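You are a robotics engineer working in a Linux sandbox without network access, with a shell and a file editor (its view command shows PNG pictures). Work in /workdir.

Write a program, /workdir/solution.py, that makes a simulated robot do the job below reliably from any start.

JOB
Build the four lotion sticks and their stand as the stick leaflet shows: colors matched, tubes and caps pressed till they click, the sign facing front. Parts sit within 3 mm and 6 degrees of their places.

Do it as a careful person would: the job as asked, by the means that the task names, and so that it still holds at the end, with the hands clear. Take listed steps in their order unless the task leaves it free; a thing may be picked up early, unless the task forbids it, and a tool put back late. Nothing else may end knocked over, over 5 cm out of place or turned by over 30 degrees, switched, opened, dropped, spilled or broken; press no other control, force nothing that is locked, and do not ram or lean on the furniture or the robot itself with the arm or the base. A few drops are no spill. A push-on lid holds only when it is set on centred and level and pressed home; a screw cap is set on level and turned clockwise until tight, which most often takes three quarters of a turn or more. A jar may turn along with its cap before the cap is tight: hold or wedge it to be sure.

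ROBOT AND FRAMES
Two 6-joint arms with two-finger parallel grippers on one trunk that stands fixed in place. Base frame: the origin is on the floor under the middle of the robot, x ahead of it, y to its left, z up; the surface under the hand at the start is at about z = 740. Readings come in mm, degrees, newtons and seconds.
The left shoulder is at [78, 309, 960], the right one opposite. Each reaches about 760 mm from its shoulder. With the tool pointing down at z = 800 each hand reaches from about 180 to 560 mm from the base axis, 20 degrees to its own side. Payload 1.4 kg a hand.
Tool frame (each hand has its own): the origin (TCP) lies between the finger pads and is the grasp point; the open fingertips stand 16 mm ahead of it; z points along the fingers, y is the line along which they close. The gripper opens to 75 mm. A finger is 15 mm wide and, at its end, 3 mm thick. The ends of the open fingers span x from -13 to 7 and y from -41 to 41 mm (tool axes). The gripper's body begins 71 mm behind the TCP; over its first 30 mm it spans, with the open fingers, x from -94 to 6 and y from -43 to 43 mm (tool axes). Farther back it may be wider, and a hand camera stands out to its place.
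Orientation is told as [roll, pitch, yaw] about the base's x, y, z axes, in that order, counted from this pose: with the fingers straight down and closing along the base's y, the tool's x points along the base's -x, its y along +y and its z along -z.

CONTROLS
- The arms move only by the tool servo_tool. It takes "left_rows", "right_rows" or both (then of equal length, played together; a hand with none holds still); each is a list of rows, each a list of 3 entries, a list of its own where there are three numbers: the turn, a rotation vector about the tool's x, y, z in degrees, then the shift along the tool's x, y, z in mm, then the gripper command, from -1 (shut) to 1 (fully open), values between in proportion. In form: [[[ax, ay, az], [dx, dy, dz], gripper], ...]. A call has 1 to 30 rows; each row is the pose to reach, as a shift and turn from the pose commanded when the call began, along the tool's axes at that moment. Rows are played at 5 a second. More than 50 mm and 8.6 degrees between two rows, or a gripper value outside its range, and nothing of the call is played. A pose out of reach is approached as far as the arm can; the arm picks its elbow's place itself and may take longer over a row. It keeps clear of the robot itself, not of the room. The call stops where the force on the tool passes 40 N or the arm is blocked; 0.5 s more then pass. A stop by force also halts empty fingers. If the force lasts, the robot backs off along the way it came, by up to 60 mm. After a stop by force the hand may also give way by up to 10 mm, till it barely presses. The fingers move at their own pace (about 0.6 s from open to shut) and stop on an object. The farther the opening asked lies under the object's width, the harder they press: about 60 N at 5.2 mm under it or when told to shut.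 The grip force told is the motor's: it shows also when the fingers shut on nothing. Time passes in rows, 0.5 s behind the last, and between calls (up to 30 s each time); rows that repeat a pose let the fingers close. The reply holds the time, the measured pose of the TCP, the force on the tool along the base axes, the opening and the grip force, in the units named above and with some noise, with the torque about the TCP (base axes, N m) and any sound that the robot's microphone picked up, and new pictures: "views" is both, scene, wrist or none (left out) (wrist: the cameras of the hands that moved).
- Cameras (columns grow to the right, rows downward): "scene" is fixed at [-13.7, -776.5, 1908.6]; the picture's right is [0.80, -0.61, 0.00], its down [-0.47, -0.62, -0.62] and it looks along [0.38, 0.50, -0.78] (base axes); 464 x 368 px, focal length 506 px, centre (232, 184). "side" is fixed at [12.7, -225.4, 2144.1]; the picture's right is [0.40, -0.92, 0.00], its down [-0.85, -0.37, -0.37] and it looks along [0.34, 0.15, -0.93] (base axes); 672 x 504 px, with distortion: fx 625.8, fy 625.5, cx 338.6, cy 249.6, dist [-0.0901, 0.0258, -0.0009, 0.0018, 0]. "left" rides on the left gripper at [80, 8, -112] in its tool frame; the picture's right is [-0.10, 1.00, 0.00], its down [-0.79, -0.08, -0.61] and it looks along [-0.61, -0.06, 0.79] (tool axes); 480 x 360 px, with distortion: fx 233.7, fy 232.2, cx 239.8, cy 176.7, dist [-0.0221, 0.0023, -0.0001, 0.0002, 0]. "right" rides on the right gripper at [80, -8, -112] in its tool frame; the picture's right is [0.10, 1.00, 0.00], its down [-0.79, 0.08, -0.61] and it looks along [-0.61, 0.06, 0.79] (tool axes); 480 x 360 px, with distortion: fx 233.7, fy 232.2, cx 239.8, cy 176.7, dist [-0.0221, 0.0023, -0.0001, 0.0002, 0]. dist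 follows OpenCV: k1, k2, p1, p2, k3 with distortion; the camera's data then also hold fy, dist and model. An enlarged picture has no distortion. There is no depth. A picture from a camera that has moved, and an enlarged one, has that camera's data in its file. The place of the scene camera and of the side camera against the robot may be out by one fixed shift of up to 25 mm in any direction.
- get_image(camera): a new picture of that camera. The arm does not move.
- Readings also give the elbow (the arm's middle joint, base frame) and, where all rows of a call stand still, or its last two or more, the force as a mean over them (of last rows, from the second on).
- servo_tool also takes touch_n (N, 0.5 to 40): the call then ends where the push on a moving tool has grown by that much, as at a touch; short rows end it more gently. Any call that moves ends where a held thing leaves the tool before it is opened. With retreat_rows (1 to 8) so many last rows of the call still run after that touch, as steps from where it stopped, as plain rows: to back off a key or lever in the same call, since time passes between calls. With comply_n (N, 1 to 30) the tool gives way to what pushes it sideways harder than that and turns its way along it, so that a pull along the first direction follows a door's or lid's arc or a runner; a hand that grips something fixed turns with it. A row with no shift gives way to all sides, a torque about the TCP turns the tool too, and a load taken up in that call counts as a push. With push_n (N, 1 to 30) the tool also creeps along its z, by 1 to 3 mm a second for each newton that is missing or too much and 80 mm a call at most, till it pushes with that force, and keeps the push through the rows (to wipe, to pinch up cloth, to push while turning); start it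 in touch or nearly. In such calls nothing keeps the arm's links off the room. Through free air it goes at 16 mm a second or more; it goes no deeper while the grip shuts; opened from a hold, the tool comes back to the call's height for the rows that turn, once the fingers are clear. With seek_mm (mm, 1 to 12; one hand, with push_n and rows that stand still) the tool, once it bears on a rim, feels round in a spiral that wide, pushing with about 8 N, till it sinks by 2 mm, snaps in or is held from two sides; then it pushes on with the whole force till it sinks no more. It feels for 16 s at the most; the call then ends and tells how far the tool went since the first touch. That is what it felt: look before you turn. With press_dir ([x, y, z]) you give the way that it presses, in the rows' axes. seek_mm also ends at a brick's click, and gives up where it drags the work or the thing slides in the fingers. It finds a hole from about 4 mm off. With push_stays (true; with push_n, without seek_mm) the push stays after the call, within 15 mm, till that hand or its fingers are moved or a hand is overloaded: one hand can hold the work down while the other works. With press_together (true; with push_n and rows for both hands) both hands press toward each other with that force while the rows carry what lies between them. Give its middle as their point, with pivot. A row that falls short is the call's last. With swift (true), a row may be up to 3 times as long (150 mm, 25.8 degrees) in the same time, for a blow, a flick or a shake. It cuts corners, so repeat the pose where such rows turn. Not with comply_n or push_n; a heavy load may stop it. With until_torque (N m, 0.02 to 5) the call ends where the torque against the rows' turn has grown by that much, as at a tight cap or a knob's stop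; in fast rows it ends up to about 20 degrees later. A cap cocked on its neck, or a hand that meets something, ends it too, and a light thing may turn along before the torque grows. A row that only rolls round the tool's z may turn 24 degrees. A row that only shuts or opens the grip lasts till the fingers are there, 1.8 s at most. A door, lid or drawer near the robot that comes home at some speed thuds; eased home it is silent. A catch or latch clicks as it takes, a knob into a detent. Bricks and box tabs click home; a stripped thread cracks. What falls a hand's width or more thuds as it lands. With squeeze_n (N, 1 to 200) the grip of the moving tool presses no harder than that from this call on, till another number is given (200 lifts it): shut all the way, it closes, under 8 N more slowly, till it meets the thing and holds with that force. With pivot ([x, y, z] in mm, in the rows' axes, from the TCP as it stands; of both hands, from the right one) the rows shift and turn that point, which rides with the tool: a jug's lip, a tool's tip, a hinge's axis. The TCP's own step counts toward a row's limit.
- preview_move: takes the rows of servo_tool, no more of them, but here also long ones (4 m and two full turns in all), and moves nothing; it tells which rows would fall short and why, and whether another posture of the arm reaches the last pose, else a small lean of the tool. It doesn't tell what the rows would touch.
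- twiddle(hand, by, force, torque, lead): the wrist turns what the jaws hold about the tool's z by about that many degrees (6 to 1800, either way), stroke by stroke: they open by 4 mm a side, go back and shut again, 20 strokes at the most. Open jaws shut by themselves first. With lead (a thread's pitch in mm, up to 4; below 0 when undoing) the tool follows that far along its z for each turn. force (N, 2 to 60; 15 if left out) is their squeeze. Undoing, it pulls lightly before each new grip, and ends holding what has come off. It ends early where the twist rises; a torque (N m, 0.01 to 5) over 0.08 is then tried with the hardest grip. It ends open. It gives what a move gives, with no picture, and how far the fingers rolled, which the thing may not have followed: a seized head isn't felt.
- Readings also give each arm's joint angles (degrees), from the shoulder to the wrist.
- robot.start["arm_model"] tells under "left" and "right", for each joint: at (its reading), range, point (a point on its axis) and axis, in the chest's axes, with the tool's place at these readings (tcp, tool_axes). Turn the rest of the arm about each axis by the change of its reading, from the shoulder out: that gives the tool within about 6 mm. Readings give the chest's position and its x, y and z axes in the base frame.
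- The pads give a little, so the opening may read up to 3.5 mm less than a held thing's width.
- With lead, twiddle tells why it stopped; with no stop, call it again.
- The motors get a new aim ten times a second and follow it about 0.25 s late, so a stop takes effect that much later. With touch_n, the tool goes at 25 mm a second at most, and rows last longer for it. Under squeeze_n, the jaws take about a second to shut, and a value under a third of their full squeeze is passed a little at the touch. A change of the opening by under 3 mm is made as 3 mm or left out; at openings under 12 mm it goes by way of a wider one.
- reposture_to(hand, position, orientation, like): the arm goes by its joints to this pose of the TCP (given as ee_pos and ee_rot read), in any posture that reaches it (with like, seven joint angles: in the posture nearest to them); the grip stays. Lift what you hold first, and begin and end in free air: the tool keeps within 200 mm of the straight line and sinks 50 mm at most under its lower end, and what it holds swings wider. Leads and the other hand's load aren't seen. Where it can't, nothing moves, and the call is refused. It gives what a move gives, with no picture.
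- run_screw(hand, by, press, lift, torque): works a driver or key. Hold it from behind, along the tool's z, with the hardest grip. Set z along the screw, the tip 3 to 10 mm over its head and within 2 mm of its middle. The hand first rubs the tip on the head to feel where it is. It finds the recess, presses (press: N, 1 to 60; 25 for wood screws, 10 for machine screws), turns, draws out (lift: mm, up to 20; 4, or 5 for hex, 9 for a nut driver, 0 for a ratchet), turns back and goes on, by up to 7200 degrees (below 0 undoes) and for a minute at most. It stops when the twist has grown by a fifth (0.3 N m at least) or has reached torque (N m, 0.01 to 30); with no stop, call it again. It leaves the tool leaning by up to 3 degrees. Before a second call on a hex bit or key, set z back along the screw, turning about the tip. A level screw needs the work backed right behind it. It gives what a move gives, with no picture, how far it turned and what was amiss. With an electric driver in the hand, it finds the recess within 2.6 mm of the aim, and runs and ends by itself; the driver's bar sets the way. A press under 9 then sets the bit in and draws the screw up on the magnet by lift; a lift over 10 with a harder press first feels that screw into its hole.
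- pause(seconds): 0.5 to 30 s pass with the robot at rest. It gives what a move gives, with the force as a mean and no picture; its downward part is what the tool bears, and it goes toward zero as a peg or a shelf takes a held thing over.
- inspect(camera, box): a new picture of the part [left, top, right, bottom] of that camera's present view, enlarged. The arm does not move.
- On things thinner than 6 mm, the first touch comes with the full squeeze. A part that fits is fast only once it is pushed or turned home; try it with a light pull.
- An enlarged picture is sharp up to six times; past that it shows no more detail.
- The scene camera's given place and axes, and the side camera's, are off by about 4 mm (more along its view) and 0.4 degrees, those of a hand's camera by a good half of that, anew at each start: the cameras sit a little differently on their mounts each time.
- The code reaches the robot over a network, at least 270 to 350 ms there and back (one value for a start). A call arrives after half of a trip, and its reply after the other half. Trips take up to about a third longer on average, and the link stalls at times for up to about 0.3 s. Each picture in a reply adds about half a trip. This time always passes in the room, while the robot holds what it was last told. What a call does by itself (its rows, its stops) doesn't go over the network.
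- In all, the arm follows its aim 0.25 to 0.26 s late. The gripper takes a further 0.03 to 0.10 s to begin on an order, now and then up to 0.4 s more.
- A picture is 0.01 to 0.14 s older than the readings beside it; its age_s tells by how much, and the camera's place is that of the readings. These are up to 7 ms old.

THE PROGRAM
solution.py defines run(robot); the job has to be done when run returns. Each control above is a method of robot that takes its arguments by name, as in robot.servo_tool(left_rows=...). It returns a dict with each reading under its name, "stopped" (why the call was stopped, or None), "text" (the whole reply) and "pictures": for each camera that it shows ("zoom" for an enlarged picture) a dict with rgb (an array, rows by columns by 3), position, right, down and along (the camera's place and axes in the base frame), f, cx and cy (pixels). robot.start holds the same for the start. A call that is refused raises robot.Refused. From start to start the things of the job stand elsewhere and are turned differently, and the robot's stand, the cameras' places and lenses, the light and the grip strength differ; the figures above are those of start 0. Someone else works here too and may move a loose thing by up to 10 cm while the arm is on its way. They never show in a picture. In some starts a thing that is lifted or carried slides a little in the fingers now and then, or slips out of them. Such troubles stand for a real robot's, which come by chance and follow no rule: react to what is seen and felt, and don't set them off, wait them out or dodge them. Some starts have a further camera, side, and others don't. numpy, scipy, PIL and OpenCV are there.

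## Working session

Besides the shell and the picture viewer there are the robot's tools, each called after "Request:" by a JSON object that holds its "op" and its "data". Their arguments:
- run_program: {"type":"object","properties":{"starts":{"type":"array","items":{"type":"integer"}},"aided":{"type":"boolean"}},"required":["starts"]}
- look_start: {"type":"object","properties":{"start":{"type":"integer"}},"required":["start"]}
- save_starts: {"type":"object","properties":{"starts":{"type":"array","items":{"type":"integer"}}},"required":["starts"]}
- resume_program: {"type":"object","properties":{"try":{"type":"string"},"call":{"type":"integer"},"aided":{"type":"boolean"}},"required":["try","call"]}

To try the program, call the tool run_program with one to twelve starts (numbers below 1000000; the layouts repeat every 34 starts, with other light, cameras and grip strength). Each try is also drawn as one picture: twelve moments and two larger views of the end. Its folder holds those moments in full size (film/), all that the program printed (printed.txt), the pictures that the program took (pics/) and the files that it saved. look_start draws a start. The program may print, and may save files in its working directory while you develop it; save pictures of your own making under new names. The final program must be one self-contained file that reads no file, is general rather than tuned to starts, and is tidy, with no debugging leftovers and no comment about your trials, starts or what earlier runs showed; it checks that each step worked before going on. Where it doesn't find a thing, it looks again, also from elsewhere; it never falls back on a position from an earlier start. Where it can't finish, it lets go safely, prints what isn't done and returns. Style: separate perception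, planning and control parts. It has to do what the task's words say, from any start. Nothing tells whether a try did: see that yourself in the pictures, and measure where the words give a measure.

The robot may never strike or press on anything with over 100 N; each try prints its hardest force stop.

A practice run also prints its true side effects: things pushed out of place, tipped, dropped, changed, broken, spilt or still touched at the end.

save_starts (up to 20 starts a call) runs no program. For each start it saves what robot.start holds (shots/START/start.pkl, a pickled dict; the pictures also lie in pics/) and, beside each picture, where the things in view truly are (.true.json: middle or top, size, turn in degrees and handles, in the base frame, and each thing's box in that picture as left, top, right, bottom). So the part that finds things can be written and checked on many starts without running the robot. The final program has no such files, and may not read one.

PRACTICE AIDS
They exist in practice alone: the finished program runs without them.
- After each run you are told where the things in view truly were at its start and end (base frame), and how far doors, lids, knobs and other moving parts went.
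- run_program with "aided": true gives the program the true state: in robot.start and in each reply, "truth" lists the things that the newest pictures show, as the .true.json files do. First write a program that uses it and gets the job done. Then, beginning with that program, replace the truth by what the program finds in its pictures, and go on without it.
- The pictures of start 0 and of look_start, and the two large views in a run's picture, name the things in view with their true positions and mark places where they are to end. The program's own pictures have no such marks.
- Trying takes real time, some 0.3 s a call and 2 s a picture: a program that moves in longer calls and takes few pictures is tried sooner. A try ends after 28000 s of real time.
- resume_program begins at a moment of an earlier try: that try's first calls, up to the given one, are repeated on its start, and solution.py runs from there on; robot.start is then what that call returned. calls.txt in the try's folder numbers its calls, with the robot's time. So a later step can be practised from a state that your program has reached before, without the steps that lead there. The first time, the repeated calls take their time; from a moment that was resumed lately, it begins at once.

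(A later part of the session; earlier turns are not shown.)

View /tmp/a.png

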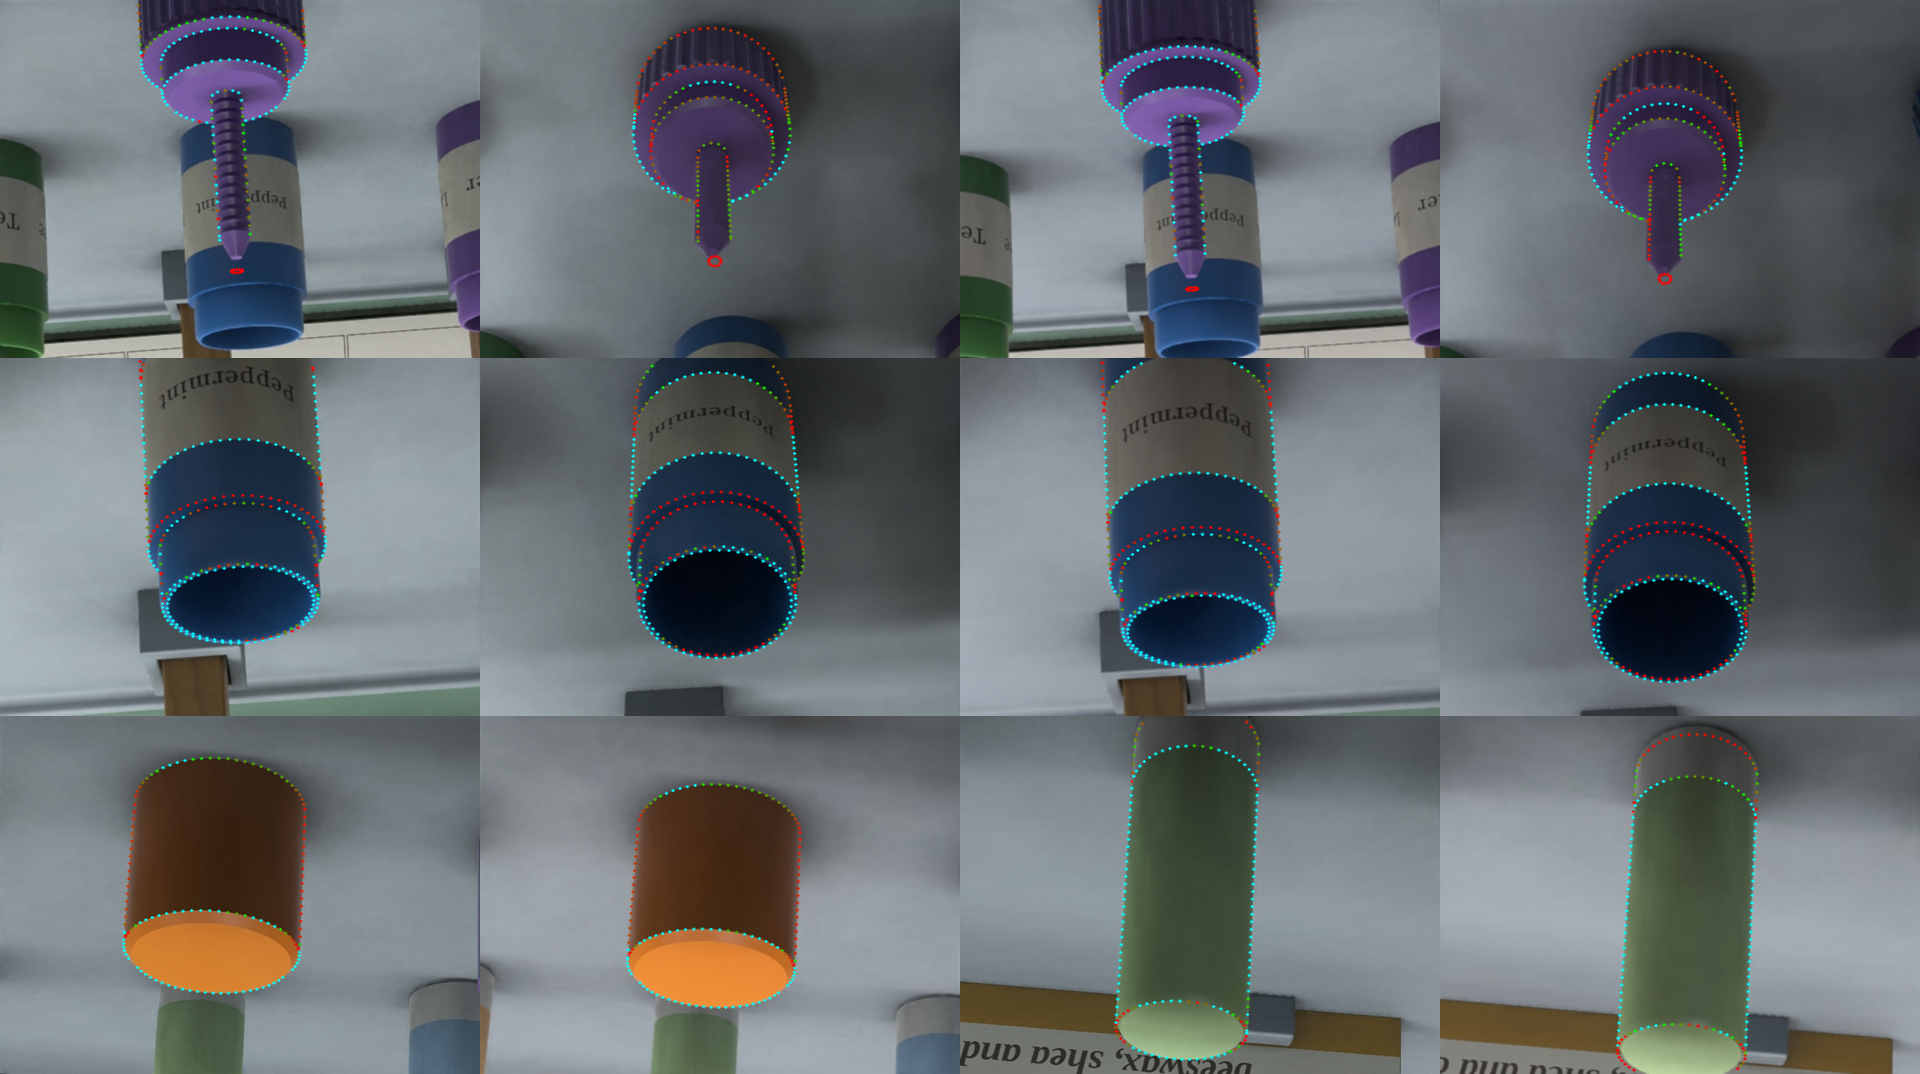

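```bash
cd /workdir && ls && cat src/10_geometry.py src/20_shapes.py src/30_vision.py
```

```text
dev
pics
runs
shots
solution.py
src
start0
tools
import itertools
from collections import namedtuple

import cv2
import numpy as np
from scipy.spatial import ConvexHull
from scipy.spatial.transform import Rotation

# ======================================================================================
# Geometry: poses are 4 x 4 matrices, lengths are in mm, angles in degrees
# ======================================================================================

X, Y, Z = np.eye(3)


def shift(*offset):
    pose = np.eye(4)
    pose[:3, 3] = offset[0] if len(offset) == 1 else offset
    return pose


def turn(vector):
    """The rotation by a rotation vector."""
    pose = np.eye(4)
    pose[:3, :3] = cv2.Rodrigues(np.radians(np.asarray(vector, float)))[0]
    return pose


def turn_of(pose):
    return Rotation.from_matrix(pose[:3, :3]).as_rotvec(degrees=True)


def inverse(pose):
    result = np.eye(4)
    result[:3, :3] = pose[:3, :3].T
    result[:3, 3] = -pose[:3, :3].T @ pose[:3, 3]
    return result


def apply(pose, points):
    return np.asarray(points, float) @ pose[:3, :3].T + pose[:3, 3]


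def nudge(pose, step, pivot=None):
    """The pose shifted by step[:3] and turned by step[3:] about its origin (outer axes)."""
    pivot = pose[:3, 3] if pivot is None else pivot
    return shift(pivot + step[:3]) @ turn(step[3:]) @ shift(-pivot) @ pose


def difference(goal, pose):
    """The step that nudges pose to goal."""
    return np.r_[goal[:3, 3] - pose[:3, 3], turn_of(goal @ inverse(pose))]


def unit(vectors):
    return vectors / (np.linalg.norm(vectors, axis=-1, keepdims=True) + 1e-12)


def length(vector):
    return float(np.linalg.norm(vector))


def wrap(angle):
    return (angle + 180.0) % 360.0 - 180.0


def bearing(vector):
    return float(np.degrees(np.arctan2(vector[1], vector[0])))


def lean(pose):
    """The angle between a pose's z axis and the vertical."""
    return float(np.degrees(np.arccos(np.clip(pose[2, 2], -1, 1))))


def standing(x, y, z, yaw=0.0):
    return shift(x, y, z) @ turn(Z * yaw)


# ======================================================================================
# Perception 1: what the things look like
# ======================================================================================

TABLE_Z = 740.0
TRAY_Z = 745.0
COLOURS = ("purple", "green", "orange", "blue")

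# Typical RGB of each material, lit from above and in shade.
MATERIALS = {
    "purple": ((135, 98, 180), (62, 38, 92)),
    "green": ((80, 148, 80), (36, 72, 34)),
    "orange": ((220, 130, 60), (110, 52, 18)),
    "blue": ((68, 125, 195), (26, 58, 100)),
    "pale purple": ((200, 175, 225), (110, 90, 130)),
    "pale green": ((175, 215, 160), (80, 110, 72)),
    "pale orange": ((240, 200, 140), (135, 103, 65)),
    "pale blue": ((165, 200, 228), (78, 105, 128)),
    "wood": ((175, 132, 85), (75, 52, 28)),
    "paper": ((225, 222, 212), (105, 104, 96)),
    "grey": ((165, 172, 182), (80, 85, 90)),
    "mat": ((105, 135, 120), (55, 72, 64)),
    "black": ((45, 45, 48), (18, 18, 18)),
}
MATERIAL = {name: index for index, name in enumerate(MATERIALS)}
HOLE = len(MATERIALS)
ANYTHING = HOLE + 1

# Points on visible edges: `across` leads from the `inner` material to the `outer` one, and
# `fade` is +1 where the outer side is the darker one, -1 where it is the lighter one.
Contour = namedtuple("Contour", "points along across inner outer fade")


def pick(contour, which):
    return Contour(*(field[which] for field in contour))


class Shape:
    """A rigid model: edges between faces, round walls, and convex solids that hide things."""

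    SPACING = 2.0

    def __init__(self):
        self.edges = []
        self.walls = []
        self.hulls = []
        self.corners = np.zeros((0, 3))

    def solid(self, points):
        planes = ConvexHull(points).equations
        self.hulls.append(planes[np.unique(planes.round(3), axis=0, return_index=True)[1]])
        self.corners = np.vstack([self.corners, points])
        self.middle = (self.corners.min(0) + self.corners.max(0)) / 2
        self.radius = np.linalg.norm(self.corners - self.middle, axis=1).max()

    def edge(self, points, along, normals, materials, across=None, convex=True):
        first, second = (np.broadcast_to(n, points.shape) for n in normals)
        if across is None:
            across = unit(second - first) * (1 if convex else -1)
        fields = [points, along, across, first, second,
                  [MATERIAL.get(m, m) for m in materials] + [convex]]
        self.edges.append(np.hstack([np.broadcast_to(f, points.shape) for f in fields]))

    def line(self, start, end, normals, materials, across=None, margin=1.0):
        start, end = np.array(start, float), np.array(end, float)
        along = unit(end - start)
        count = max(2, int(length(end - start) / self.SPACING))
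        points = np.linspace(start + margin * along, end - margin * along, count)
        self.edge(points, along, normals, materials, across)

    def ring(self, radius):
        angles = np.linspace(0, 2 * np.pi, max(12, int(2 * np.pi * radius / 1.5)), endpoint=False)
        outward = np.stack([np.cos(angles), np.sin(angles), 0 * angles], 1)
        return outward, np.cross(Z, outward)

    def patch(self, middle, half_a, half_b, materials):
        """A flat rectangle of one material in another, facing along half_a x half_b."""
        middle, half_a, half_b = (np.array(v, float) for v in (middle, half_a, half_b))
        normal = unit(np.cross(half_a, half_b))
        for out, side in ((half_a, half_b), (-half_a, half_b), (half_b, half_a), (-half_b, half_a)):
            self.line(middle + out - side, middle + out + side, (normal, normal), materials, unit(out))

    def box(self, low, high, material):
        bounds = np.array([low, high], float)
        for a, b in itertools.combinations(range(3), 2):
            for i, j in itertools.product((0, 1), repeat=2):
                start, end = bounds.copy()
                start[a] = end[a] = bounds[i, a]
                start[b] = end[b] = bounds[j, b]
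                normals = (np.eye(3)[a] * (2 * i - 1), np.eye(3)[b] * (2 * j - 1))
                self.line(start, end, normals, (material, material))
        self.solid(np.array(list(itertools.product(*bounds.T))))
        return self

    def lathe(self, profile):
        """A turned part from (radius, height, material from there on), bottom to top."""
        corners = np.array([point[:2] for point in profile], float)
        steps = unit(np.diff(corners, axis=0))
        normals = np.stack([steps[:, 1], -steps[:, 0]], 1)
        for k in range(1, len(profile) - 1):
            outward, along = self.ring(corners[k, 0])
            faces = [outward * n[0] + Z * n[1] for n in normals[k - 1:k + 1]]
            across = unit(outward * (steps[k - 1, 0] + steps[k, 0]) + Z * (steps[k - 1, 1] + steps[k, 1]))
            self.edge(outward * corners[k, 0] + Z * corners[k, 1], along, faces,
                      (profile[k - 1][2], profile[k][2]), across, steps[k] @ normals[k - 1] < 1e-6)
        for (r0, z0, material), (r1, z1, _) in zip(profile, profile[1:]):
            if r0 == r1 and z1 > z0:
                self.walls.append((r0, z0, z1, MATERIAL[material]))
                outward = self.ring(4.0)[0]
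                self.solid(np.vstack([outward * r0 + Z * z0, outward * r0 + Z * z1]))
        return self

    def contour(self, eye, up):
        """The edges seen from `eye`; `eye` and the direction `up` are in the shape's axes."""
        if len(self.edges) > 1:
            self.edges = [np.vstack(self.edges)]
        points, along, across, first, second, kind = np.split(self.edges[0], 6, axis=1)
        sight = unit(eye - points)
        sees_first, sees_second = (sight * first).sum(1) > 0.03, (sight * second).sum(1) > 0.03
        both = sees_first & sees_second
        outline = (sees_first ^ sees_second) & (kind[:, 2] > 0)
        fade = np.where(both, np.maximum(first @ up, 0) - np.maximum(second @ up, 0), 0)
        alike = kind[:, 0] == kind[:, 1]
        parts = [pick(Contour(points, along, np.where(both[:, None], across, unit(first + second)),
                              np.where(sees_first, kind[:, 0], kind[:, 1]).astype(int),
                              np.where(both, kind[:, 1], ANYTHING).astype(int),
                              np.where(alike, np.sign(fade), 0)),
                      outline | (both & (~alike | (abs(fade) > 0.5))))]
        distance = length(eye[:2])
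        for radius, low, high, material in self.walls:
            if distance > radius + 1:
                heights = np.linspace(low + 0.7, high - 0.7, max(2, int((high - low) / 1.5)))[:, None]
                ones = np.ones(len(heights), int)
                for side in (-1, 1):
                    angle = np.arctan2(eye[1], eye[0]) + side * np.arccos(radius / distance)
                    outward = np.outer(ones, [np.cos(angle), np.sin(angle), 0])
                    parts.append(Contour(outward * radius + Z * heights, np.outer(ones, Z), outward,
                                         ones * material, ones * ANYTHING, ones * 0.0))
        contour = Contour(*map(np.concatenate, zip(*parts)))
        return pick(contour, ~self.hides(contour.points, eye, -0.2))

    def hides(self, points, eye, margin):
        """Which points this shape, grown by the margin, hides from the eye."""
        hidden = np.zeros(len(points), bool)
        sight = unit(eye - points)
        near = np.flatnonzero(np.linalg.norm(np.cross(self.middle - points, sight), axis=1)
                              < self.radius + 2 * abs(margin))
        for planes in self.hulls if len(near) else ():
            height = points[near] @ planes[:, :3].T + planes[:, 3] - margin
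            rate = sight[near] @ planes[:, :3].T
            reach = -height / np.where(abs(rate) < 1e-9, 1e-9, rate)
            enter = np.where(rate <= -1e-9, reach, -np.inf).max(1)
            leave = np.where(rate > -1e-9, reach, np.inf).min(1)
            hidden[near] |= (enter < leave) & (leave > max(0.0, 4 * margin))
        return hidden

    def gap(self, points):
        """About the distance of each point from the shape, below 0 inside it."""
        return np.min([(points @ p[:, :3].T + p[:, 3]).max(1) for p in self.hulls], axis=0)


# The stand's axes: x along the row of wells from purple to blue, y to the back, z from its foot.
STAND_TOP = 30.0
WELL_DEPTH = 8.0
SOCKET_DEPTH = 20.0
WELLS = {colour: np.array([58.0 * k - 87.0, -12.0]) for k, colour in enumerate(COLOURS)}
SOCKETS = (np.array([-100.0, 35.0]), np.array([100.0, 35.0]))


def stand_shape(top=STAND_TOP, well=15.8, socket=8.5, strip=(116.0, 10.0, 0.3), label=(27.2, 8.7)):
    shape = Shape().box((-130, -55, 0), (130, 55, top), "wood")
    shape.patch((0, -42, top + strip[2]), X * strip[0], Y * strip[1], ("paper", "wood"))
    outward, along = shape.ring(well)
    for colour, (x, y) in WELLS.items():
        shape.patch((x, -42, top + strip[2]), X * label[0], Y * label[1], (colour, "paper"))
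        shape.edge(outward * well + (x, y, top), along, (Z, Z), ("wood", ANYTHING), -outward)
    for x, y in SOCKETS:
        shape.patch((x, y, top), X * socket, Y * socket, (HOLE, "wood"))
    return shape


def dial_shape(c, r=15.0, h=14.0, rb=12.0, hb=20.0, ch=1.2, rs=2.6, hs=51.5):
    return Shape().lathe([(0, 0, c), (r, 0, c), (r, h, c), (rb, h, c), (rb, hb - ch, c), (rb - ch, hb, c),
                          (rs, hb, c), (rs, hs, c), (1.0, 55, c), (0, 55, c)])


def tube_shape(c, r=15.0, z1=10.0, z2=32.0, hn=42.0, rn=13.5, ri=12.3, h=52.0):
    return Shape().lathe([(0, 0, HOLE), (ri, 0, c), (r, 0, c), (r, z1, "paper"), (r, z2, c), (r, hn, c),
                          (rn, hn, c), (rn, h, c), (ri, h, HOLE), (0, h, HOLE)])


def refill_shape(c, r=11.5, rc=11.5, z1=8.0, h=58.0):
    c = "pale " + c
    return Shape().lathe([(0, 0, "grey"), (r, 0, "grey"), (r, z1, c), (r, h, c), (0, h, c)])


def cap_shape(c, r=16.0, ch=1.5, ri=14.0, h=30.0):
    return Shape().lathe([(0, 0, HOLE), (ri, 0, c), (r, 0, c), (r, h - ch, c), (r - ch, h, c), (0, h, c)])


# ======================================================================================
# Perception 2: fitting shapes to pictures
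# ======================================================================================


def tone(rgb):
    """Colours as (red against green, blue against green, brightness), all logarithmic."""
    level = np.log(np.maximum(np.asarray(rgb, np.float32), 0) + 10)
    red, green, blue = level[..., 0], level[..., 1], level[..., 2]
    return np.stack([red - green, blue - green, (red + green + blue) / 3], -1)


TONES = tone(list(MATERIALS.values()) + [MATERIALS["black"]] * 2)


def likeness(tones, material):
    """How well colours suit a material, 0 to 1; the brightness counts for little."""
    lit, shaded = TONES[material, 0], TONES[material, 1]
    span = shaded - lit
    blend = np.clip((tones[..., 2] - lit[..., 2]) / span[..., 2], 0, 1)[..., None]
    expected = (lit + blend * span)[..., :2]
    vivid = np.linalg.norm(expected, axis=-1)
    hue = expected / (vivid[..., None] + 1e-6)
    off = tones[..., :2] - expected
    paler = (off * hue).sum(-1) / (0.07 + 0.25 * vivid)
    other = (off[..., 0] * hue[..., 1] - off[..., 1] * hue[..., 0]) / (0.07 + 0.10 * vivid)
    light = np.maximum(0, np.maximum(shaded[..., 2] - 0.5 - tones[..., 2], tones[..., 2] - lit[..., 2] - 0.4))
    fit = np.exp(-0.5 * (paler ** 2 + other ** 2 + (light / 0.25) ** 2))
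    return np.where(np.asarray(material) >= HOLE, 1.0, fit)


class View:
    """A picture with its lens and the camera's pose as the robot tells it."""

    def __init__(self, picture, gain=(1.0, 1.0, 1.0)):
        self.rgb = cv2.GaussianBlur(picture["rgb"].astype(np.float32) * np.float32(gain), (0, 0), 0.6)
        self.size = np.array(self.rgb.shape[1::-1])
        self.focal = np.array([picture["f"], picture.get("fy", picture["f"])], float)
        self.centre = np.array([picture["cx"], picture["cy"]], float) - 0.5
        self.dist = np.array(picture.get("dist", np.zeros(5)), float)
        self.pose = shift(picture["position"])
        axes = np.stack([picture["right"], picture["down"], picture["along"]], 1)
        self.pose[:3, :3] = Rotation.from_matrix(axes).as_matrix()
        self.maps = {}

    def pixels(self, points):
        """Where points given in the camera's axes show."""
        depth = np.maximum(points[..., 2], 1.0)
        x, y = np.clip(points[..., 0] / depth, -1.6, 1.6), np.clip(points[..., 1] / depth, -1.6, 1.6)
        k1, k2, p1, p2, k3 = self.dist
        r2 = x * x + y * y
        radial = 1 + r2 * (k1 + r2 * (k2 + r2 * k3))
        bent = np.stack([x * radial + 2 * p1 * x * y + p2 * (r2 + 2 * x * x),
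                         y * radial + 2 * p2 * x * y + p1 * (r2 + 2 * y * y)], -1)
        return bent * self.focal + self.centre

    def rays(self, pixels):
        flat = ((np.asarray(pixels, float) - self.centre) / self.focal).reshape(-1, 1, 2)
        straight = cv2.undistortPoints(flat, np.eye(3), self.dist)[:, 0]
        return np.hstack([straight, np.ones((len(straight), 1))])

    def shows(self, pixels, margin=3):
        return ((pixels >= margin) & (pixels <= self.size - 1 - margin)).all(-1)

    def sample(self, pixels):
        return cv2.remap(self.rgb, pixels.astype(np.float32), None, cv2.INTER_LINEAR,
                         borderMode=cv2.BORDER_REPLICATE)

    def map(self, material):
        if material not in self.maps:
            self.maps[material] = likeness(tone(self.rgb), material).astype(np.float32)
        return self.maps[material]


def visible_contour(view, shape, pose, up, others):
    """A shape's edges in a view; the poses and `up` are in the camera's axes."""
    contour = shape.contour(inverse(pose)[:3, 3], pose[:3, :3].T @ up)
    points = apply(pose, contour.points)
    keep = view.shows(view.pixels(points)) & (points[:, 2] > 20)
    for other, where in others:
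        back = inverse(where)
        keep[keep] = ~other.hides(apply(back, points[keep]), back[:3, 3], 1.0)
    return pick(contour, keep)


def trace(view, contour, pose):
    """The pixels of a contour, its normals in the picture, and each point's share of its length."""
    pixels, ahead, beside = (view.pixels(apply(pose, contour.points + 0.1 * step))
                             for step in (0, contour.along, contour.across))
    normals = unit((ahead - pixels)[:, ::-1] * (1, -1))
    normals *= np.sign(((beside - pixels) * normals).sum(1))[:, None]
    return pixels, normals, np.minimum(1.0, np.linalg.norm(ahead - pixels, axis=1) * 5)


def edge_candidates(view, contour, pixels, normals, reach, count=4):
    """For each contour point, the offsets of the edges near it and how well they suit it."""
    side = 5
    steps = np.arange(-2 * int(reach) - side, 2 * int(reach) + side + 1) * 0.5
    lines = pixels[:, None] + steps[None, :, None] * normals[:, None]
    beside = (normals[:, ::-1] * (1, -1))[:, None]
    profile = (view.sample(lines - beside) + view.sample(lines) + view.sample(lines + beside)) / 3
    slope = np.linalg.norm(profile[:, 4:] - profile[:, :-4], axis=2)[:, side - 3:3 - side]
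    before, peak, after = slope[:, :-2], slope[:, 1:-1], slope[:, 2:]
    inner, outer = tone(profile[:, :-2 * side]), tone(profile[:, 2 * side:])
    contrast = peak / (profile[:, side:-side].mean(2) + 30)
    weight = (peak >= before) & (peak > after) & view.shows(lines[:, side:-side], 2)
    weight = weight * contrast ** 2 / (contrast ** 2 + 0.08 ** 2)
    first, second, fade = contour.inner[:, None], contour.outer[:, None], contour.fade[:, None]
    darker = inner[..., 2] - outer[..., 2]
    weight *= likeness(inner, first) * likeness(outer, second)
    weight *= np.where(second == ANYTHING, 1 - 0.7 * likeness(outer, first) * np.exp(-(darker / 0.5) ** 2), 1)
    fade = fade + (second == HOLE) - (first == HOLE) * 1.0
    weight *= np.where(fade == 0, 1, np.clip(darker * fade / 0.12, 0, 1))
    offsets = steps[side:-side] + 0.25 * (before - after) / np.minimum(before - 2 * peak + after, -1e-6)
    best = np.argsort(-weight, axis=1)[:, :count]
    return np.take_along_axis(offsets, best, 1), np.take_along_axis(weight, best, 1)


# `support` tells for each shape what share of its visible contour lies on fitting edges,
# and `seen` how many contour points that is a share of.
Fit = namedtuple("Fit", "values covariance support seen")
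Layer = namedtuple("Layer", "view shape pose up")


def fit_shapes(layers_of, spread, hidden_by=(), reach=8, start=None):
    """Finds the values for which the layers, layers_of(values), lie on the pictures' edges.

    `spread` is the values' covariance about zero before looking. The shapes of one view hide each
    other; `hidden_by` lists further (shape, pose in the camera's axes) that only hide.
    """
    spread = np.asarray(spread, float)
    prior = np.linalg.inv(np.diag(spread ** 2) if spread.ndim == 1 else spread)
    values = np.zeros(len(prior)) if start is None else np.array(start, float)
    for radius in (reach, max(4, reach / 2), 3, 2):
        layers = layers_of(values)
        moved = [layers_of(values + 0.01 * step) for step in np.eye(len(values))]
        rows = []
        for k, layer in enumerate(layers):
            others = [(o.shape, o.pose) for o in layers if o is not layer and o.view is layer.view]
            contour = visible_contour(*layer, others + list(hidden_by))
            if len(contour.points):
                pixels, normals, share = trace(layer.view, contour, layer.pose)
                slopes = [((layer.view.pixels(apply(m[k].pose, contour.points)) - pixels) * normals).sum(1) / 0.01
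                          for m in moved]
                rows.append((np.stack(slopes, 1), *edge_candidates(layer.view, contour, pixels, normals, radius),
                             share, np.full(len(share), k)))
        if not rows:
            return Fit(values, np.linalg.inv(prior), np.zeros(len(layers)), np.zeros(len(layers)))
        slopes, offsets, suits, share, owner = map(np.concatenate, zip(*rows))
        step = np.zeros(len(values))
        for width in np.geomspace(radius / 2, max(0.6, radius / 5), 6):
            pull = suits * np.exp(-0.5 * ((offsets - (slopes @ step)[:, None]) / width) ** 2)
            target = (pull * offsets).sum(1) / (pull.sum(1) + 1e-9)
            trust = pull.sum(1) / (pull.sum(1) + 0.15)
            weight = trust * share / (2.0 + width ** 2)
            information = slopes.T @ (slopes * weight[:, None]) + prior
            step = np.linalg.solve(information, slopes.T @ (weight * target) - prior @ values)
        values = values + step
    seen = np.bincount(owner, share, len(layers))
    close = suits * np.exp(-0.5 * (offsets - (slopes @ step)[:, None]) ** 2)
    support = np.bincount(owner, share * np.minimum(1, close.max(1) / 0.3), len(layers)) / (seen + 1e-9)
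    return Fit(values, np.linalg.inv(information), support, seen)
```

```bash
cd /workdir && cat tools/lib.py tools/mont.py dev/base0.py dev/e2.py; cat /tmp/t2.py; ls runs runs/004_start4 shots/4 shots/4/*
```

```text
import glob,pickle,sys,time,json
def load(upto='99'):
    g={}
    for f in sorted(glob.glob('/workdir/src/[0-9]*.py')):
        if f.split('/')[-1][:2]<=upto: exec(compile(open(f).read(),f,'exec'),g)
    return g
def draw(g,layers,hidden=(),scale=2,reach=2):
    import cv2,numpy as np
    v=layers[0].view
    im=cv2.resize(np.clip(v.rgb,0,255).astype(np.uint8)[...,::-1],None,fx=scale,fy=scale,interpolation=cv2.INTER_CUBIC).copy()
    for l in layers:
        if l.view is not v: continue
        c=g['visible_contour'](*l,[(o.shape,o.pose) for o in layers if o is not l and o.view is v]+list(hidden))
        if not len(c.points): continue
        px,n,sh=g['trace'](v,c,l.pose)
        o,w=g['edge_candidates'](v,c,px,n,reach)
        s=np.minimum(1,(w*np.exp(-.5*o**2)).max(1)/.3)
        for p,k in zip(px,s):
            cv2.circle(im,tuple((((p+.5)*scale-.5)*16).astype(int)),14,(0,int(255*k),int(255*(1-k))) if k<.99 else (255,255,0),-1,cv2.LINE_AA,4)
    return im
def tile(ims,cols,out):
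    import cv2,numpy as np
    h=max(i.shape[0] for i in ims);w=max(i.shape[1] for i in ims)
    W=np.zeros((h*((len(ims)+cols-1)//cols),w*cols,3),np.uint8)
    for k,i in enumerate(ims): W[k//cols*h:k//cols*h+i.shape[0],k%cols*w:k%cols*w+i.shape[1]]=i
    cv2.imwrite(out,W)
def calib(g,make,params,obs,sig,iters=5,reach=(8,5,3,2,2)):
    """obs: list of [view, pose(cam<-model), up, hidden]; fits dims + a free pose per obs"""
    import numpy as np
    from scipy.spatial import cKDTree
    names=list(sig);p0=dict(params);params=dict(params);n=len(names)
    for it in range(iters):
        H=np.zeros((n+6*len(obs),)*2);b=np.zeros(len(H));rs=[]
        for j,o in enumerate(obs):
            v,T,up,hid,arg=o
            S=make(*arg,**params)
            r=g['fit_shapes'](lambda x:[g['Layer'](v,S,g['nudge'](T,x),up)],[10,10,10,5,5,5],hid,reach=reach[it]);o[1]=T=g['nudge'](T,r.values)
            c=g['visible_contour'](v,S,T,up,hid);px,nn,sh=g['trace'](v,c,T)
            off,w=g['edge_candidates'](v,c,px,nn,reach[it]);wd=reach[it]/2.5
            pull=w*np.exp(-.5*(off/wd)**2);t=(pull*off).sum(1)/(pull.sum(1)+1e-9);W=pull.sum(1)/(pull.sum(1)+.15)*sh
            J=np.zeros((len(px),len(H)))
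            for k,name in enumerate(names):
                q=dict(params);q[name]+=.004
                c2=make(*arg,**q).contour(g['inverse'](T)[:3,3],T[:3,:3].T@up)
                key=lambda c:np.hstack([c.points,c.across*3,c.inner[:,None]])
                d,i=cKDTree(key(c2)).query(key(c))
                J[:,k]=np.where(d<.03,((v.pixels(g['apply'](T,c2.points[i]))-px)*nn).sum(1)/.004,0)
            for k in range(6):
                J[:,n+6*j+k]=((v.pixels(g['apply'](g['nudge'](T,np.eye(6)[k]*.01),c.points))-px)*nn).sum(1)/.01
            H+=J.T@(J*W[:,None]);b+=J.T@(W*t);rs.append((r.support[0],np.sqrt((W*t*t).sum()/W.sum())))
        s=np.array([sig[k] for k in names]);H[np.arange(n),np.arange(n)]+=1/s**2;b[:n]-=np.array([params[k]-p0[k] for k in names])/s**2
        H[np.arange(n,len(H)),np.arange(n,len(H))]+=.01
        x=np.linalg.solve(H,b);C=np.sqrt(np.diag(np.linalg.inv(H)))
        for k,name in enumerate(names):params[name]+=x[k]
        for j,o in enumerate(obs):o[1]=g['nudge'](o[1],x[n+6*j:n+6*j+6])
    print({k:f'{params[k]:.2f}±{C[i]:.2f}' for i,k in enumerate(names)},np.round(np.mean(rs,0),2))
    return params
import sys
from PIL import Image, ImageDraw
def mont(files,out,cols=3,scale=1.0,label=True):
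    ims=[Image.open(f).convert('RGB') for f in files]
    w=int(max(i.width for i in ims)*scale);h=int(max(i.height for i in ims)*scale)
    rows=(len(ims)+cols-1)//cols
    W=Image.new('RGB',(w*cols,h*rows))
    for k,i in enumerate(ims):
        i=i.resize((int(i.width*scale),int(i.height*scale)),Image.LANCZOS)
        if label: ImageDraw.Draw(i).text((3,3),files[k].split('/')[-1],fill=(255,255,0))
        W.paste(i,((k%cols)*w,(k//cols)*h))
    W.save(out)
if __name__=='__main__':
    mont(sys.argv[4:],sys.argv[1],int(sys.argv[2]),float(sys.argv[3]))
import numpy as np, pickle, time, cv2
from scipy.spatial.transform import Rotation as Rot
R0=np.diag([-1.,1.,-1.])
def rpy2R(r): return Rot.from_euler('xyz',r,degrees=True).as_matrix()@R0
def R2rpy(R): return Rot.from_matrix(R@R0).as_euler('xyz',degrees=True)
def rv(R): return Rot.from_matrix(R).as_rotvec(degrees=True)
def Rv(v): return Rot.from_rotvec(v,degrees=True).as_matrix()
LOG=[]
class Rb:
    def __init__(s,robot):
        s.r=robot; s.st=dict(robot.start); s.g={'left':1.,'right':1.}
        s.cam={}
        for h in('left','right'):
            c=robot.start['pictures'].get(h)
            if c is None: c=robot.get_image(camera=h)['pictures'][h]
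            p,R=s.pose(h); s.cam[h]=(R.T@(c['position']-p),R.T@np.stack([c['right'],c['down'],c['along']],1))
        s.cmd={h:s.pose(h) for h in('left','right')}
    def pose(s,h): return np.array(s.st[h+'_ee_pos'],float), rpy2R(s.st[h+'_ee_rot'])
    def call(s,name,**k):
        t=time.time()
        r=getattr(s.r,name)(**k)
        s.st.update({a:b for a,b in r.items() if a!='pictures'})
        LOG.append((name,k,{a:(b if a!='pictures' else {c:{x:y for x,y in p.items() if x!='rgb'} for c,p in b.items()}) for a,b in r.items()},time.time()-t))
        return r
    def rows(s,h,dp,dR,g=None,v=40,w=7,hold=0):
        p,R=s.cmd[h]
        g=s.g[h] if g is None else g; s.g[h]=g
        d=R.T@dp; a=R.T@rv(dR)
        n=int(max(1,np.ceil(np.linalg.norm(d)/v),np.ceil(np.linalg.norm(a)/w)))
        rows=[[(a*k/n).tolist(),(d*k/n).tolist(),g] for k in range(1,n+1)]
        rows+= [rows[-1]]*hold
        s.cmd[h]=(p+dp,dR@R)
        return rows
    def go(s,h,p,R,g=None,v=40,w=7,hold=0,**k):
        p0,Rc=s.cmd[h]
        r=s.call('servo_tool',**{h+'_rows':s.rows(h,np.array(p,float)-p0,R@Rc.T,g,v,w,hold)},**k)
        if r['stopped'] or 'out of reach' in r['text']:
            print('!!',r['stopped'],[l for l in r['text'].split('\n') if 'reach' in l]); s.cmd[h]=s.pose(h)
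        return r
    def zoom(s,h,name,P,half):
        p,R=s.pose(h)
        c=s.cam[h]; q=c[1].T@(R.T@(np.array(P,float)-p)-c[0])
        u,v=239.8+233.7*q[0]/q[2],176.7+232.2*q[1]/q[2]
        u=np.clip(u,half,480-half);v=np.clip(v,half*.75,360-half*.75)
        return s.shot(h,name,[int(u-half),int(v-half*.75),int(u+half),int(v+half*.75)])
    def rel(s,h,dp,drot=(0,0,0),g=None,v=40,w=7,hold=0,**k):
        return s.call('servo_tool',**{h+'_rows':s.rows(h,np.array(dp,float),Rv(drot),g,v,w,hold)},**k)
    def rep(s,h,tag=''):
        p,R=s.pose(h);pc,Rc=s.cmd[h]
        print(f"{tag} t={s.st['t']:.1f} {h} p={p.round(1)} e={(p-pc).round(1)} er={rv(R@Rc.T).round(1)} F={s.st[h+'_ft_force']} q={s.st[h+'_joint angles']} w={s.st[h+'_gripper_width']} stop={s.st['stopped']}")
    def shot(s,cam,name,box=None):
        r=s.call('get_image',camera=cam) if box is None else s.call('inspect',camera=cam,box=box)
        p=r['pictures'][cam if box is None else 'zoom']
        pickle.dump(dict(pic=p,st={k:v for k,v in s.st.items() if k not in('pictures','text','arm_model')}),open(name+'.pkl','wb'))
        cv2.imwrite(name+'.png',p['rgb'][...,::-1])
        return p
    def done(s): pickle.dump(LOG,open('log.pkl','wb'))
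def run(robot):
    b=Rb(robot)
    try:
        h='left'
        b.go(h,[400,330,900],rpy2R([0,0,0]))
        b.go(h,[430,300,820],rpy2R([0,-40,0]),hold=1); b.shot(h,'dial0'); b.zoom(h,'dial0z',[467,299,772],55)
        b.go(h,[455,300,830],rpy2R([0,0,0]),hold=1); b.shot(h,'dial1'); b.zoom(h,'dial1z',[467,299,772],55)
        b.go(h,[520,300,850],rpy2R([0,-40,0]),hold=1); b.shot(h,'tube0'); b.zoom(h,'tube0z',[541,297,772],55)
        b.go(h,[530,300,835],rpy2R([0,-15,0]),hold=1); b.shot(h,'tube1'); b.zoom(h,'tube1z',[541,297,772],55)
        b.go(h,[590,277,930],rpy2R([0,-45,0]),hold=1); b.shot(h,'post0'); b.zoom(h,'post0z',[636,277,895],45); b.zoom(h,'post0y',[636,277,755],45)
        b.go(h,[620,240,940],rpy2R([0,-45,30]),hold=1); b.shot(h,'post1'); b.zoom(h,'post1z',[636,277,870],70)
        b.go(h,[660,277,950],rpy2R([0,-40,0]),hold=1); b.shot(h,'post2'); b.zoom(h,'post2z',[636,277,895],45)
        k=0
        for p,r in [([440,150,900],[0,0,-40]),([440,60,860],[0,-20,-30]),([440,60,860],[0,-40,-30]),([440,60,860],[0,-20,0]),([440,60,860],[0,-20,-60]),([440,60,860],[0,-20,-100]),([440,40,830],[0,-20,30]),([440,40,920],[0,-30,0]),([380,40,900],[0,-10,0]),([380,40,820],[0,-10,0]),([480,0,820],[0,-30,-30]),([480,0,860],[0,-30,-30]),([480,0,820],[0,-30,-30]),([480,0,800],[0,-30,-30]),([480,0,820],[0,-30,-30]),([480,20,820],[0,-30,-30]),([480,0,820],[0,-30,-30]),([480,-20,820],[0,-30,-30]),([480,0,820],[0,-30,-30])]:
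            b.go(h,p,rpy2R(r),hold=1); b.shot(h,f'L{k}'); k+=1
        b.go(h,[300,400,950],rpy2R([0,0,0]))
        h='right'
        b.go(h,[400,-300,900],rpy2R([0,0,0]))
        b.go(h,[430,-304,820],rpy2R([0,-40,0]),hold=1); b.shot(h,'cap0'); b.zoom(h,'cap0z',[469,-304,760],55)
        b.go(h,[520,-304,850],rpy2R([0,-40,0]),hold=1); b.shot(h,'ref0'); b.zoom(h,'ref0z',[544,-302,775],55)
        b.go(h,[600,-333,860],rpy2R([0,-40,0]),hold=1); b.shot(h,'sign0'); b.zoom(h,'sign0z',[640,-283,755],55)
        b.go(h,[620,-333,860],rpy2R([0,-30,0])@Rv([0,0,80]),hold=1); b.shot(h,'sign1'); b.zoom(h,'sign1z',[640,-333,775],80)
        b.go(h,[450,-200,900],rpy2R([0,-10,0]))
        k=0
        for p,r in [([440,-60,880],[0,-10,40]),([440,-30,860],[0,-20,30]),([440,-30,860],[0,-40,30]),([440,-30,860],[0,-20,0]),([440,-30,860],[0,-20,60]),([440,-30,860],[0,-20,100]),([440,-30,830],[0,-20,-30]),([440,-20,920],[0,-30,0]),([380,-20,900],[0,-10,0]),([380,-20,820],[0,-10,0]),([480,0,820],[0,-30,30]),([480,0,860],[0,-30,30]),([480,0,820],[0,-30,30]),([480,0,800],[0,-30,30]),([480,0,820],[0,-30,30]),([480,20,820],[0,-30,30]),([480,0,820],[0,-30,30]),([480,-20,820],[0,-30,30]),([480,0,820],[0,-30,30])]:
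            b.go(h,p,rpy2R(r),hold=1); b.shot(h,f'R{k}'); k+=1
        b.shot(h,'Rz',[60,0,420,270]); b.shot(h,'Rzz',[160,30,320,150])
        b.go(h,[330,-150,900],rpy2R([0,0,0]))
        for g in (1,0.4,-0.2,-0.7,-1):
            b.rel(h,[0,0,0],g=g,hold=3); b.shot(h,f'fing{g}'); b.shot(h,f'fingz{g}',[140,100,340,250])
    finally: b.done()
import sys;sys.path.insert(0,'/workdir/tools')
from lib import *
g=load();globals().update(g)
np.set_printoptions(precision=2,suppress=True,linewidth=200)
out=pickle.load(open('/tmp/cal.pkl','rb'))
st0=pickle.load(open('shots/4/start.pkl','rb'))
def chain(m,q):
    T=np.eye(4);ax=[];pt=[]
    for i in(0,1,3,4,5,6):
        a=np.array(m['axis'][i]);p=np.array(m['point'][i])+[0,0,960]
        ax.append(T[:3,:3]@a);pt.append(apply(T,p))
        T=T@shift(p)@turn(a*(q[i]-m['at'][i]))@shift(-p)
    tool=shift(np.array(m['tcp'])+[0,0,960]);tool[:3,:3]=np.array(m['tool_axes']).T
    return T@tool,np.array(ax),np.array(pt)
for run in('004_start4','004_start38'):
  for h in('left','right'):
    m=st0['arm_model'][h];A=[];b=[];Wt=[];prev=None;names=None
    for k in range(19):
        st,cam,true,r=out[run,h,k];q=np.array(st[h+'_joint angles'])
        T,ax,pt=chain(m,q)
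        if k==0: print('fk err',T[:3,3]-st[h+'_ee_pos'])
        c=cam[:3,3];rad=np.pi/180
        col=lambda a,p:np.r_[np.cross(a,c-p)*rad,a]
        J=np.stack([col(a,p) for a,p in zip(ax,pt)],1)
        B=np.stack([np.r_[e,0,0,0] for e in np.eye(3)]+[col(e,pt[0]) for e in np.eye(3)],1)
        C=np.stack([np.r_[e,0,0,0] for e in cam[:3,:3].T]+[np.r_[0,0,0,e] for e in cam[:3,:3].T],1)
        # gravity torque approx
        masses=[(1.3,(pt[1]+pt[2])/2,1),(1.0,(pt[2]+pt[3])/2,2),(.5,pt[4],3),(1.0,(pt[5]+T[:3,3])/2,5)]
        tau=np.array([sum(mm*np.cross(pp-pt[j],[0,0,-9.81e-3])@ax[j] for mm,pp,n in masses if n>=j) for j in range(6)])
        q6=q[[0,1,3,4,5,6]]
        sg=np.zeros(6) if prev is None else np.where(abs(q6-prev)>.3,np.sign(q6-prev),sg);prev=q6
        A.append(np.hstack([B,J,C,J*tau,J*sg]));b.append(r[0]);Wt.append(np.linalg.inv(r[1]+np.diag([.3,.3,.3,.03,.03,.03])**2))
    for name,sig in dict(base=[8]*3+[2]*3+[0]*24,joint=[3]*3+[0,0,.5]+[2]*6+[2]*3+[.3]*3+[0]*12,flex=[3]*3+[0,0,.5]+[2]*6+[2]*3+[.3]*3+[.3]*6+[0]*6,all=[3]*3+[0,0,.5]+[2]*6+[2]*3+[.3]*3+[.3]*6+[.2]*6,allb=[5]*3+[1,1,1]+[2]*6+[2]*3+[.3]*3+[.3]*6+[.2]*6).items():
        sig=np.array(sig)+1e-6
        H=sum(a.T@w@a for a,w in zip(A,Wt))+np.diag(1/sig**2);x=np.linalg.solve(H,sum(a.T@w@y for a,w,y in zip(A,Wt,b)))
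        res=np.array([y-a@x for a,y in zip(A,b)])
        print(run,h,name,'chi',round(sum(e@w@e for e,w in zip(res,Wt)),1),'rms',np.sqrt((res**2).mean(0)),'\n    ',x[:6],x[6:12],x[12:18],x[18:24],x[24:])
shots/4/start.pkl

runs:
002_start4
003_start4
004_start38
004_start4

runs/004_start4:
L0.pkl
L0.png
L1.pkl
L1.png
L10.pkl
L10.png
L11.pkl
L11.png
L12.pkl
L12.png
L13.pkl
L13.png
L14.pkl
L14.png
L15.pkl
L15.png
L16.pkl
L16.png
L17.pkl
L17.png
L18.pkl
L18.png
L2.pkl
L2.png
L3.pkl
L3.png
L4.pkl
L4.png
L5.pkl
L5.png
L6.pkl
L6.png
L7.pkl
L7.png
L8.pkl
L8.png
L9.pkl
L9.png
R0.pkl
R0.png
R1.pkl
R1.png
R10.pkl
R10.png
R11.pkl
R11.png
R12.pkl
R12.png
R13.pkl
R13.png
R14.pkl
R14.png
R15.pkl
R15.png
R16.pkl
R16.png
R17.pkl
R17.png
R18.pkl
R18.png
R2.pkl
R2.png
R3.pkl
R3.png
R4.pkl
R4.png
R5.pkl
R5.png
R6.pkl
R6.png
R7.pkl
R7.png
R8.pkl
R8.png
R9.pkl
R9.png
Rz.pkl
Rz.png
Rzz.pkl
Rzz.png
calls.txt
cap0.pkl
cap0.png
cap0z.pkl
cap0z.png
dial0.pkl
dial0.png
dial0z.pkl
dial0z.png
dial1.pkl
dial1.png
dial1z.pkl
dial1z.png
film
film.png
fing-0.2.pkl
fing-0.2.png
fing-0.7.pkl
fing-0.7.png
fing-1.pkl
fing-1.png
fing0.4.pkl
fing0.4.png
fing1.pkl
fing1.png
fingz-0.2.pkl
fingz-0.2.png
fingz-0.7.pkl
fingz-0.7.png
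fingz-1.pkl
fingz-1.png
fingz0.4.pkl
fingz0.4.png
fingz1.pkl
fingz1.png
log.pkl
pics
post0.pkl
post0.png
post0y.pkl
post0y.png
post0z.pkl
post0z.png
post1.pkl
post1.png
post1z.pkl
post1z.png
post2.pkl
post2.png
post2z.pkl
post2z.png
printed.txt
ref0.pkl
ref0.png
ref0z.pkl
ref0z.png
sign0.pkl
sign0.png
sign0z.pkl
sign0z.png
sign1.pkl
sign1.png
sign1z.pkl
sign1z.png
solution.py
tube0.pkl
tube0.png
tube0z.pkl
tube0z.png
tube1.pkl
tube1.png
tube1z.pkl
tube1z.png

shots/4:
pics
start.pkl

shots/4/pics:
000_left.json
000_left.png
000_left.true.json
000_right.json
000_right.png
000_right.true.json
000_scene.json
000_scene.png
000_scene.true.json
000_side.json
000_side.png
000_side.true.json
```

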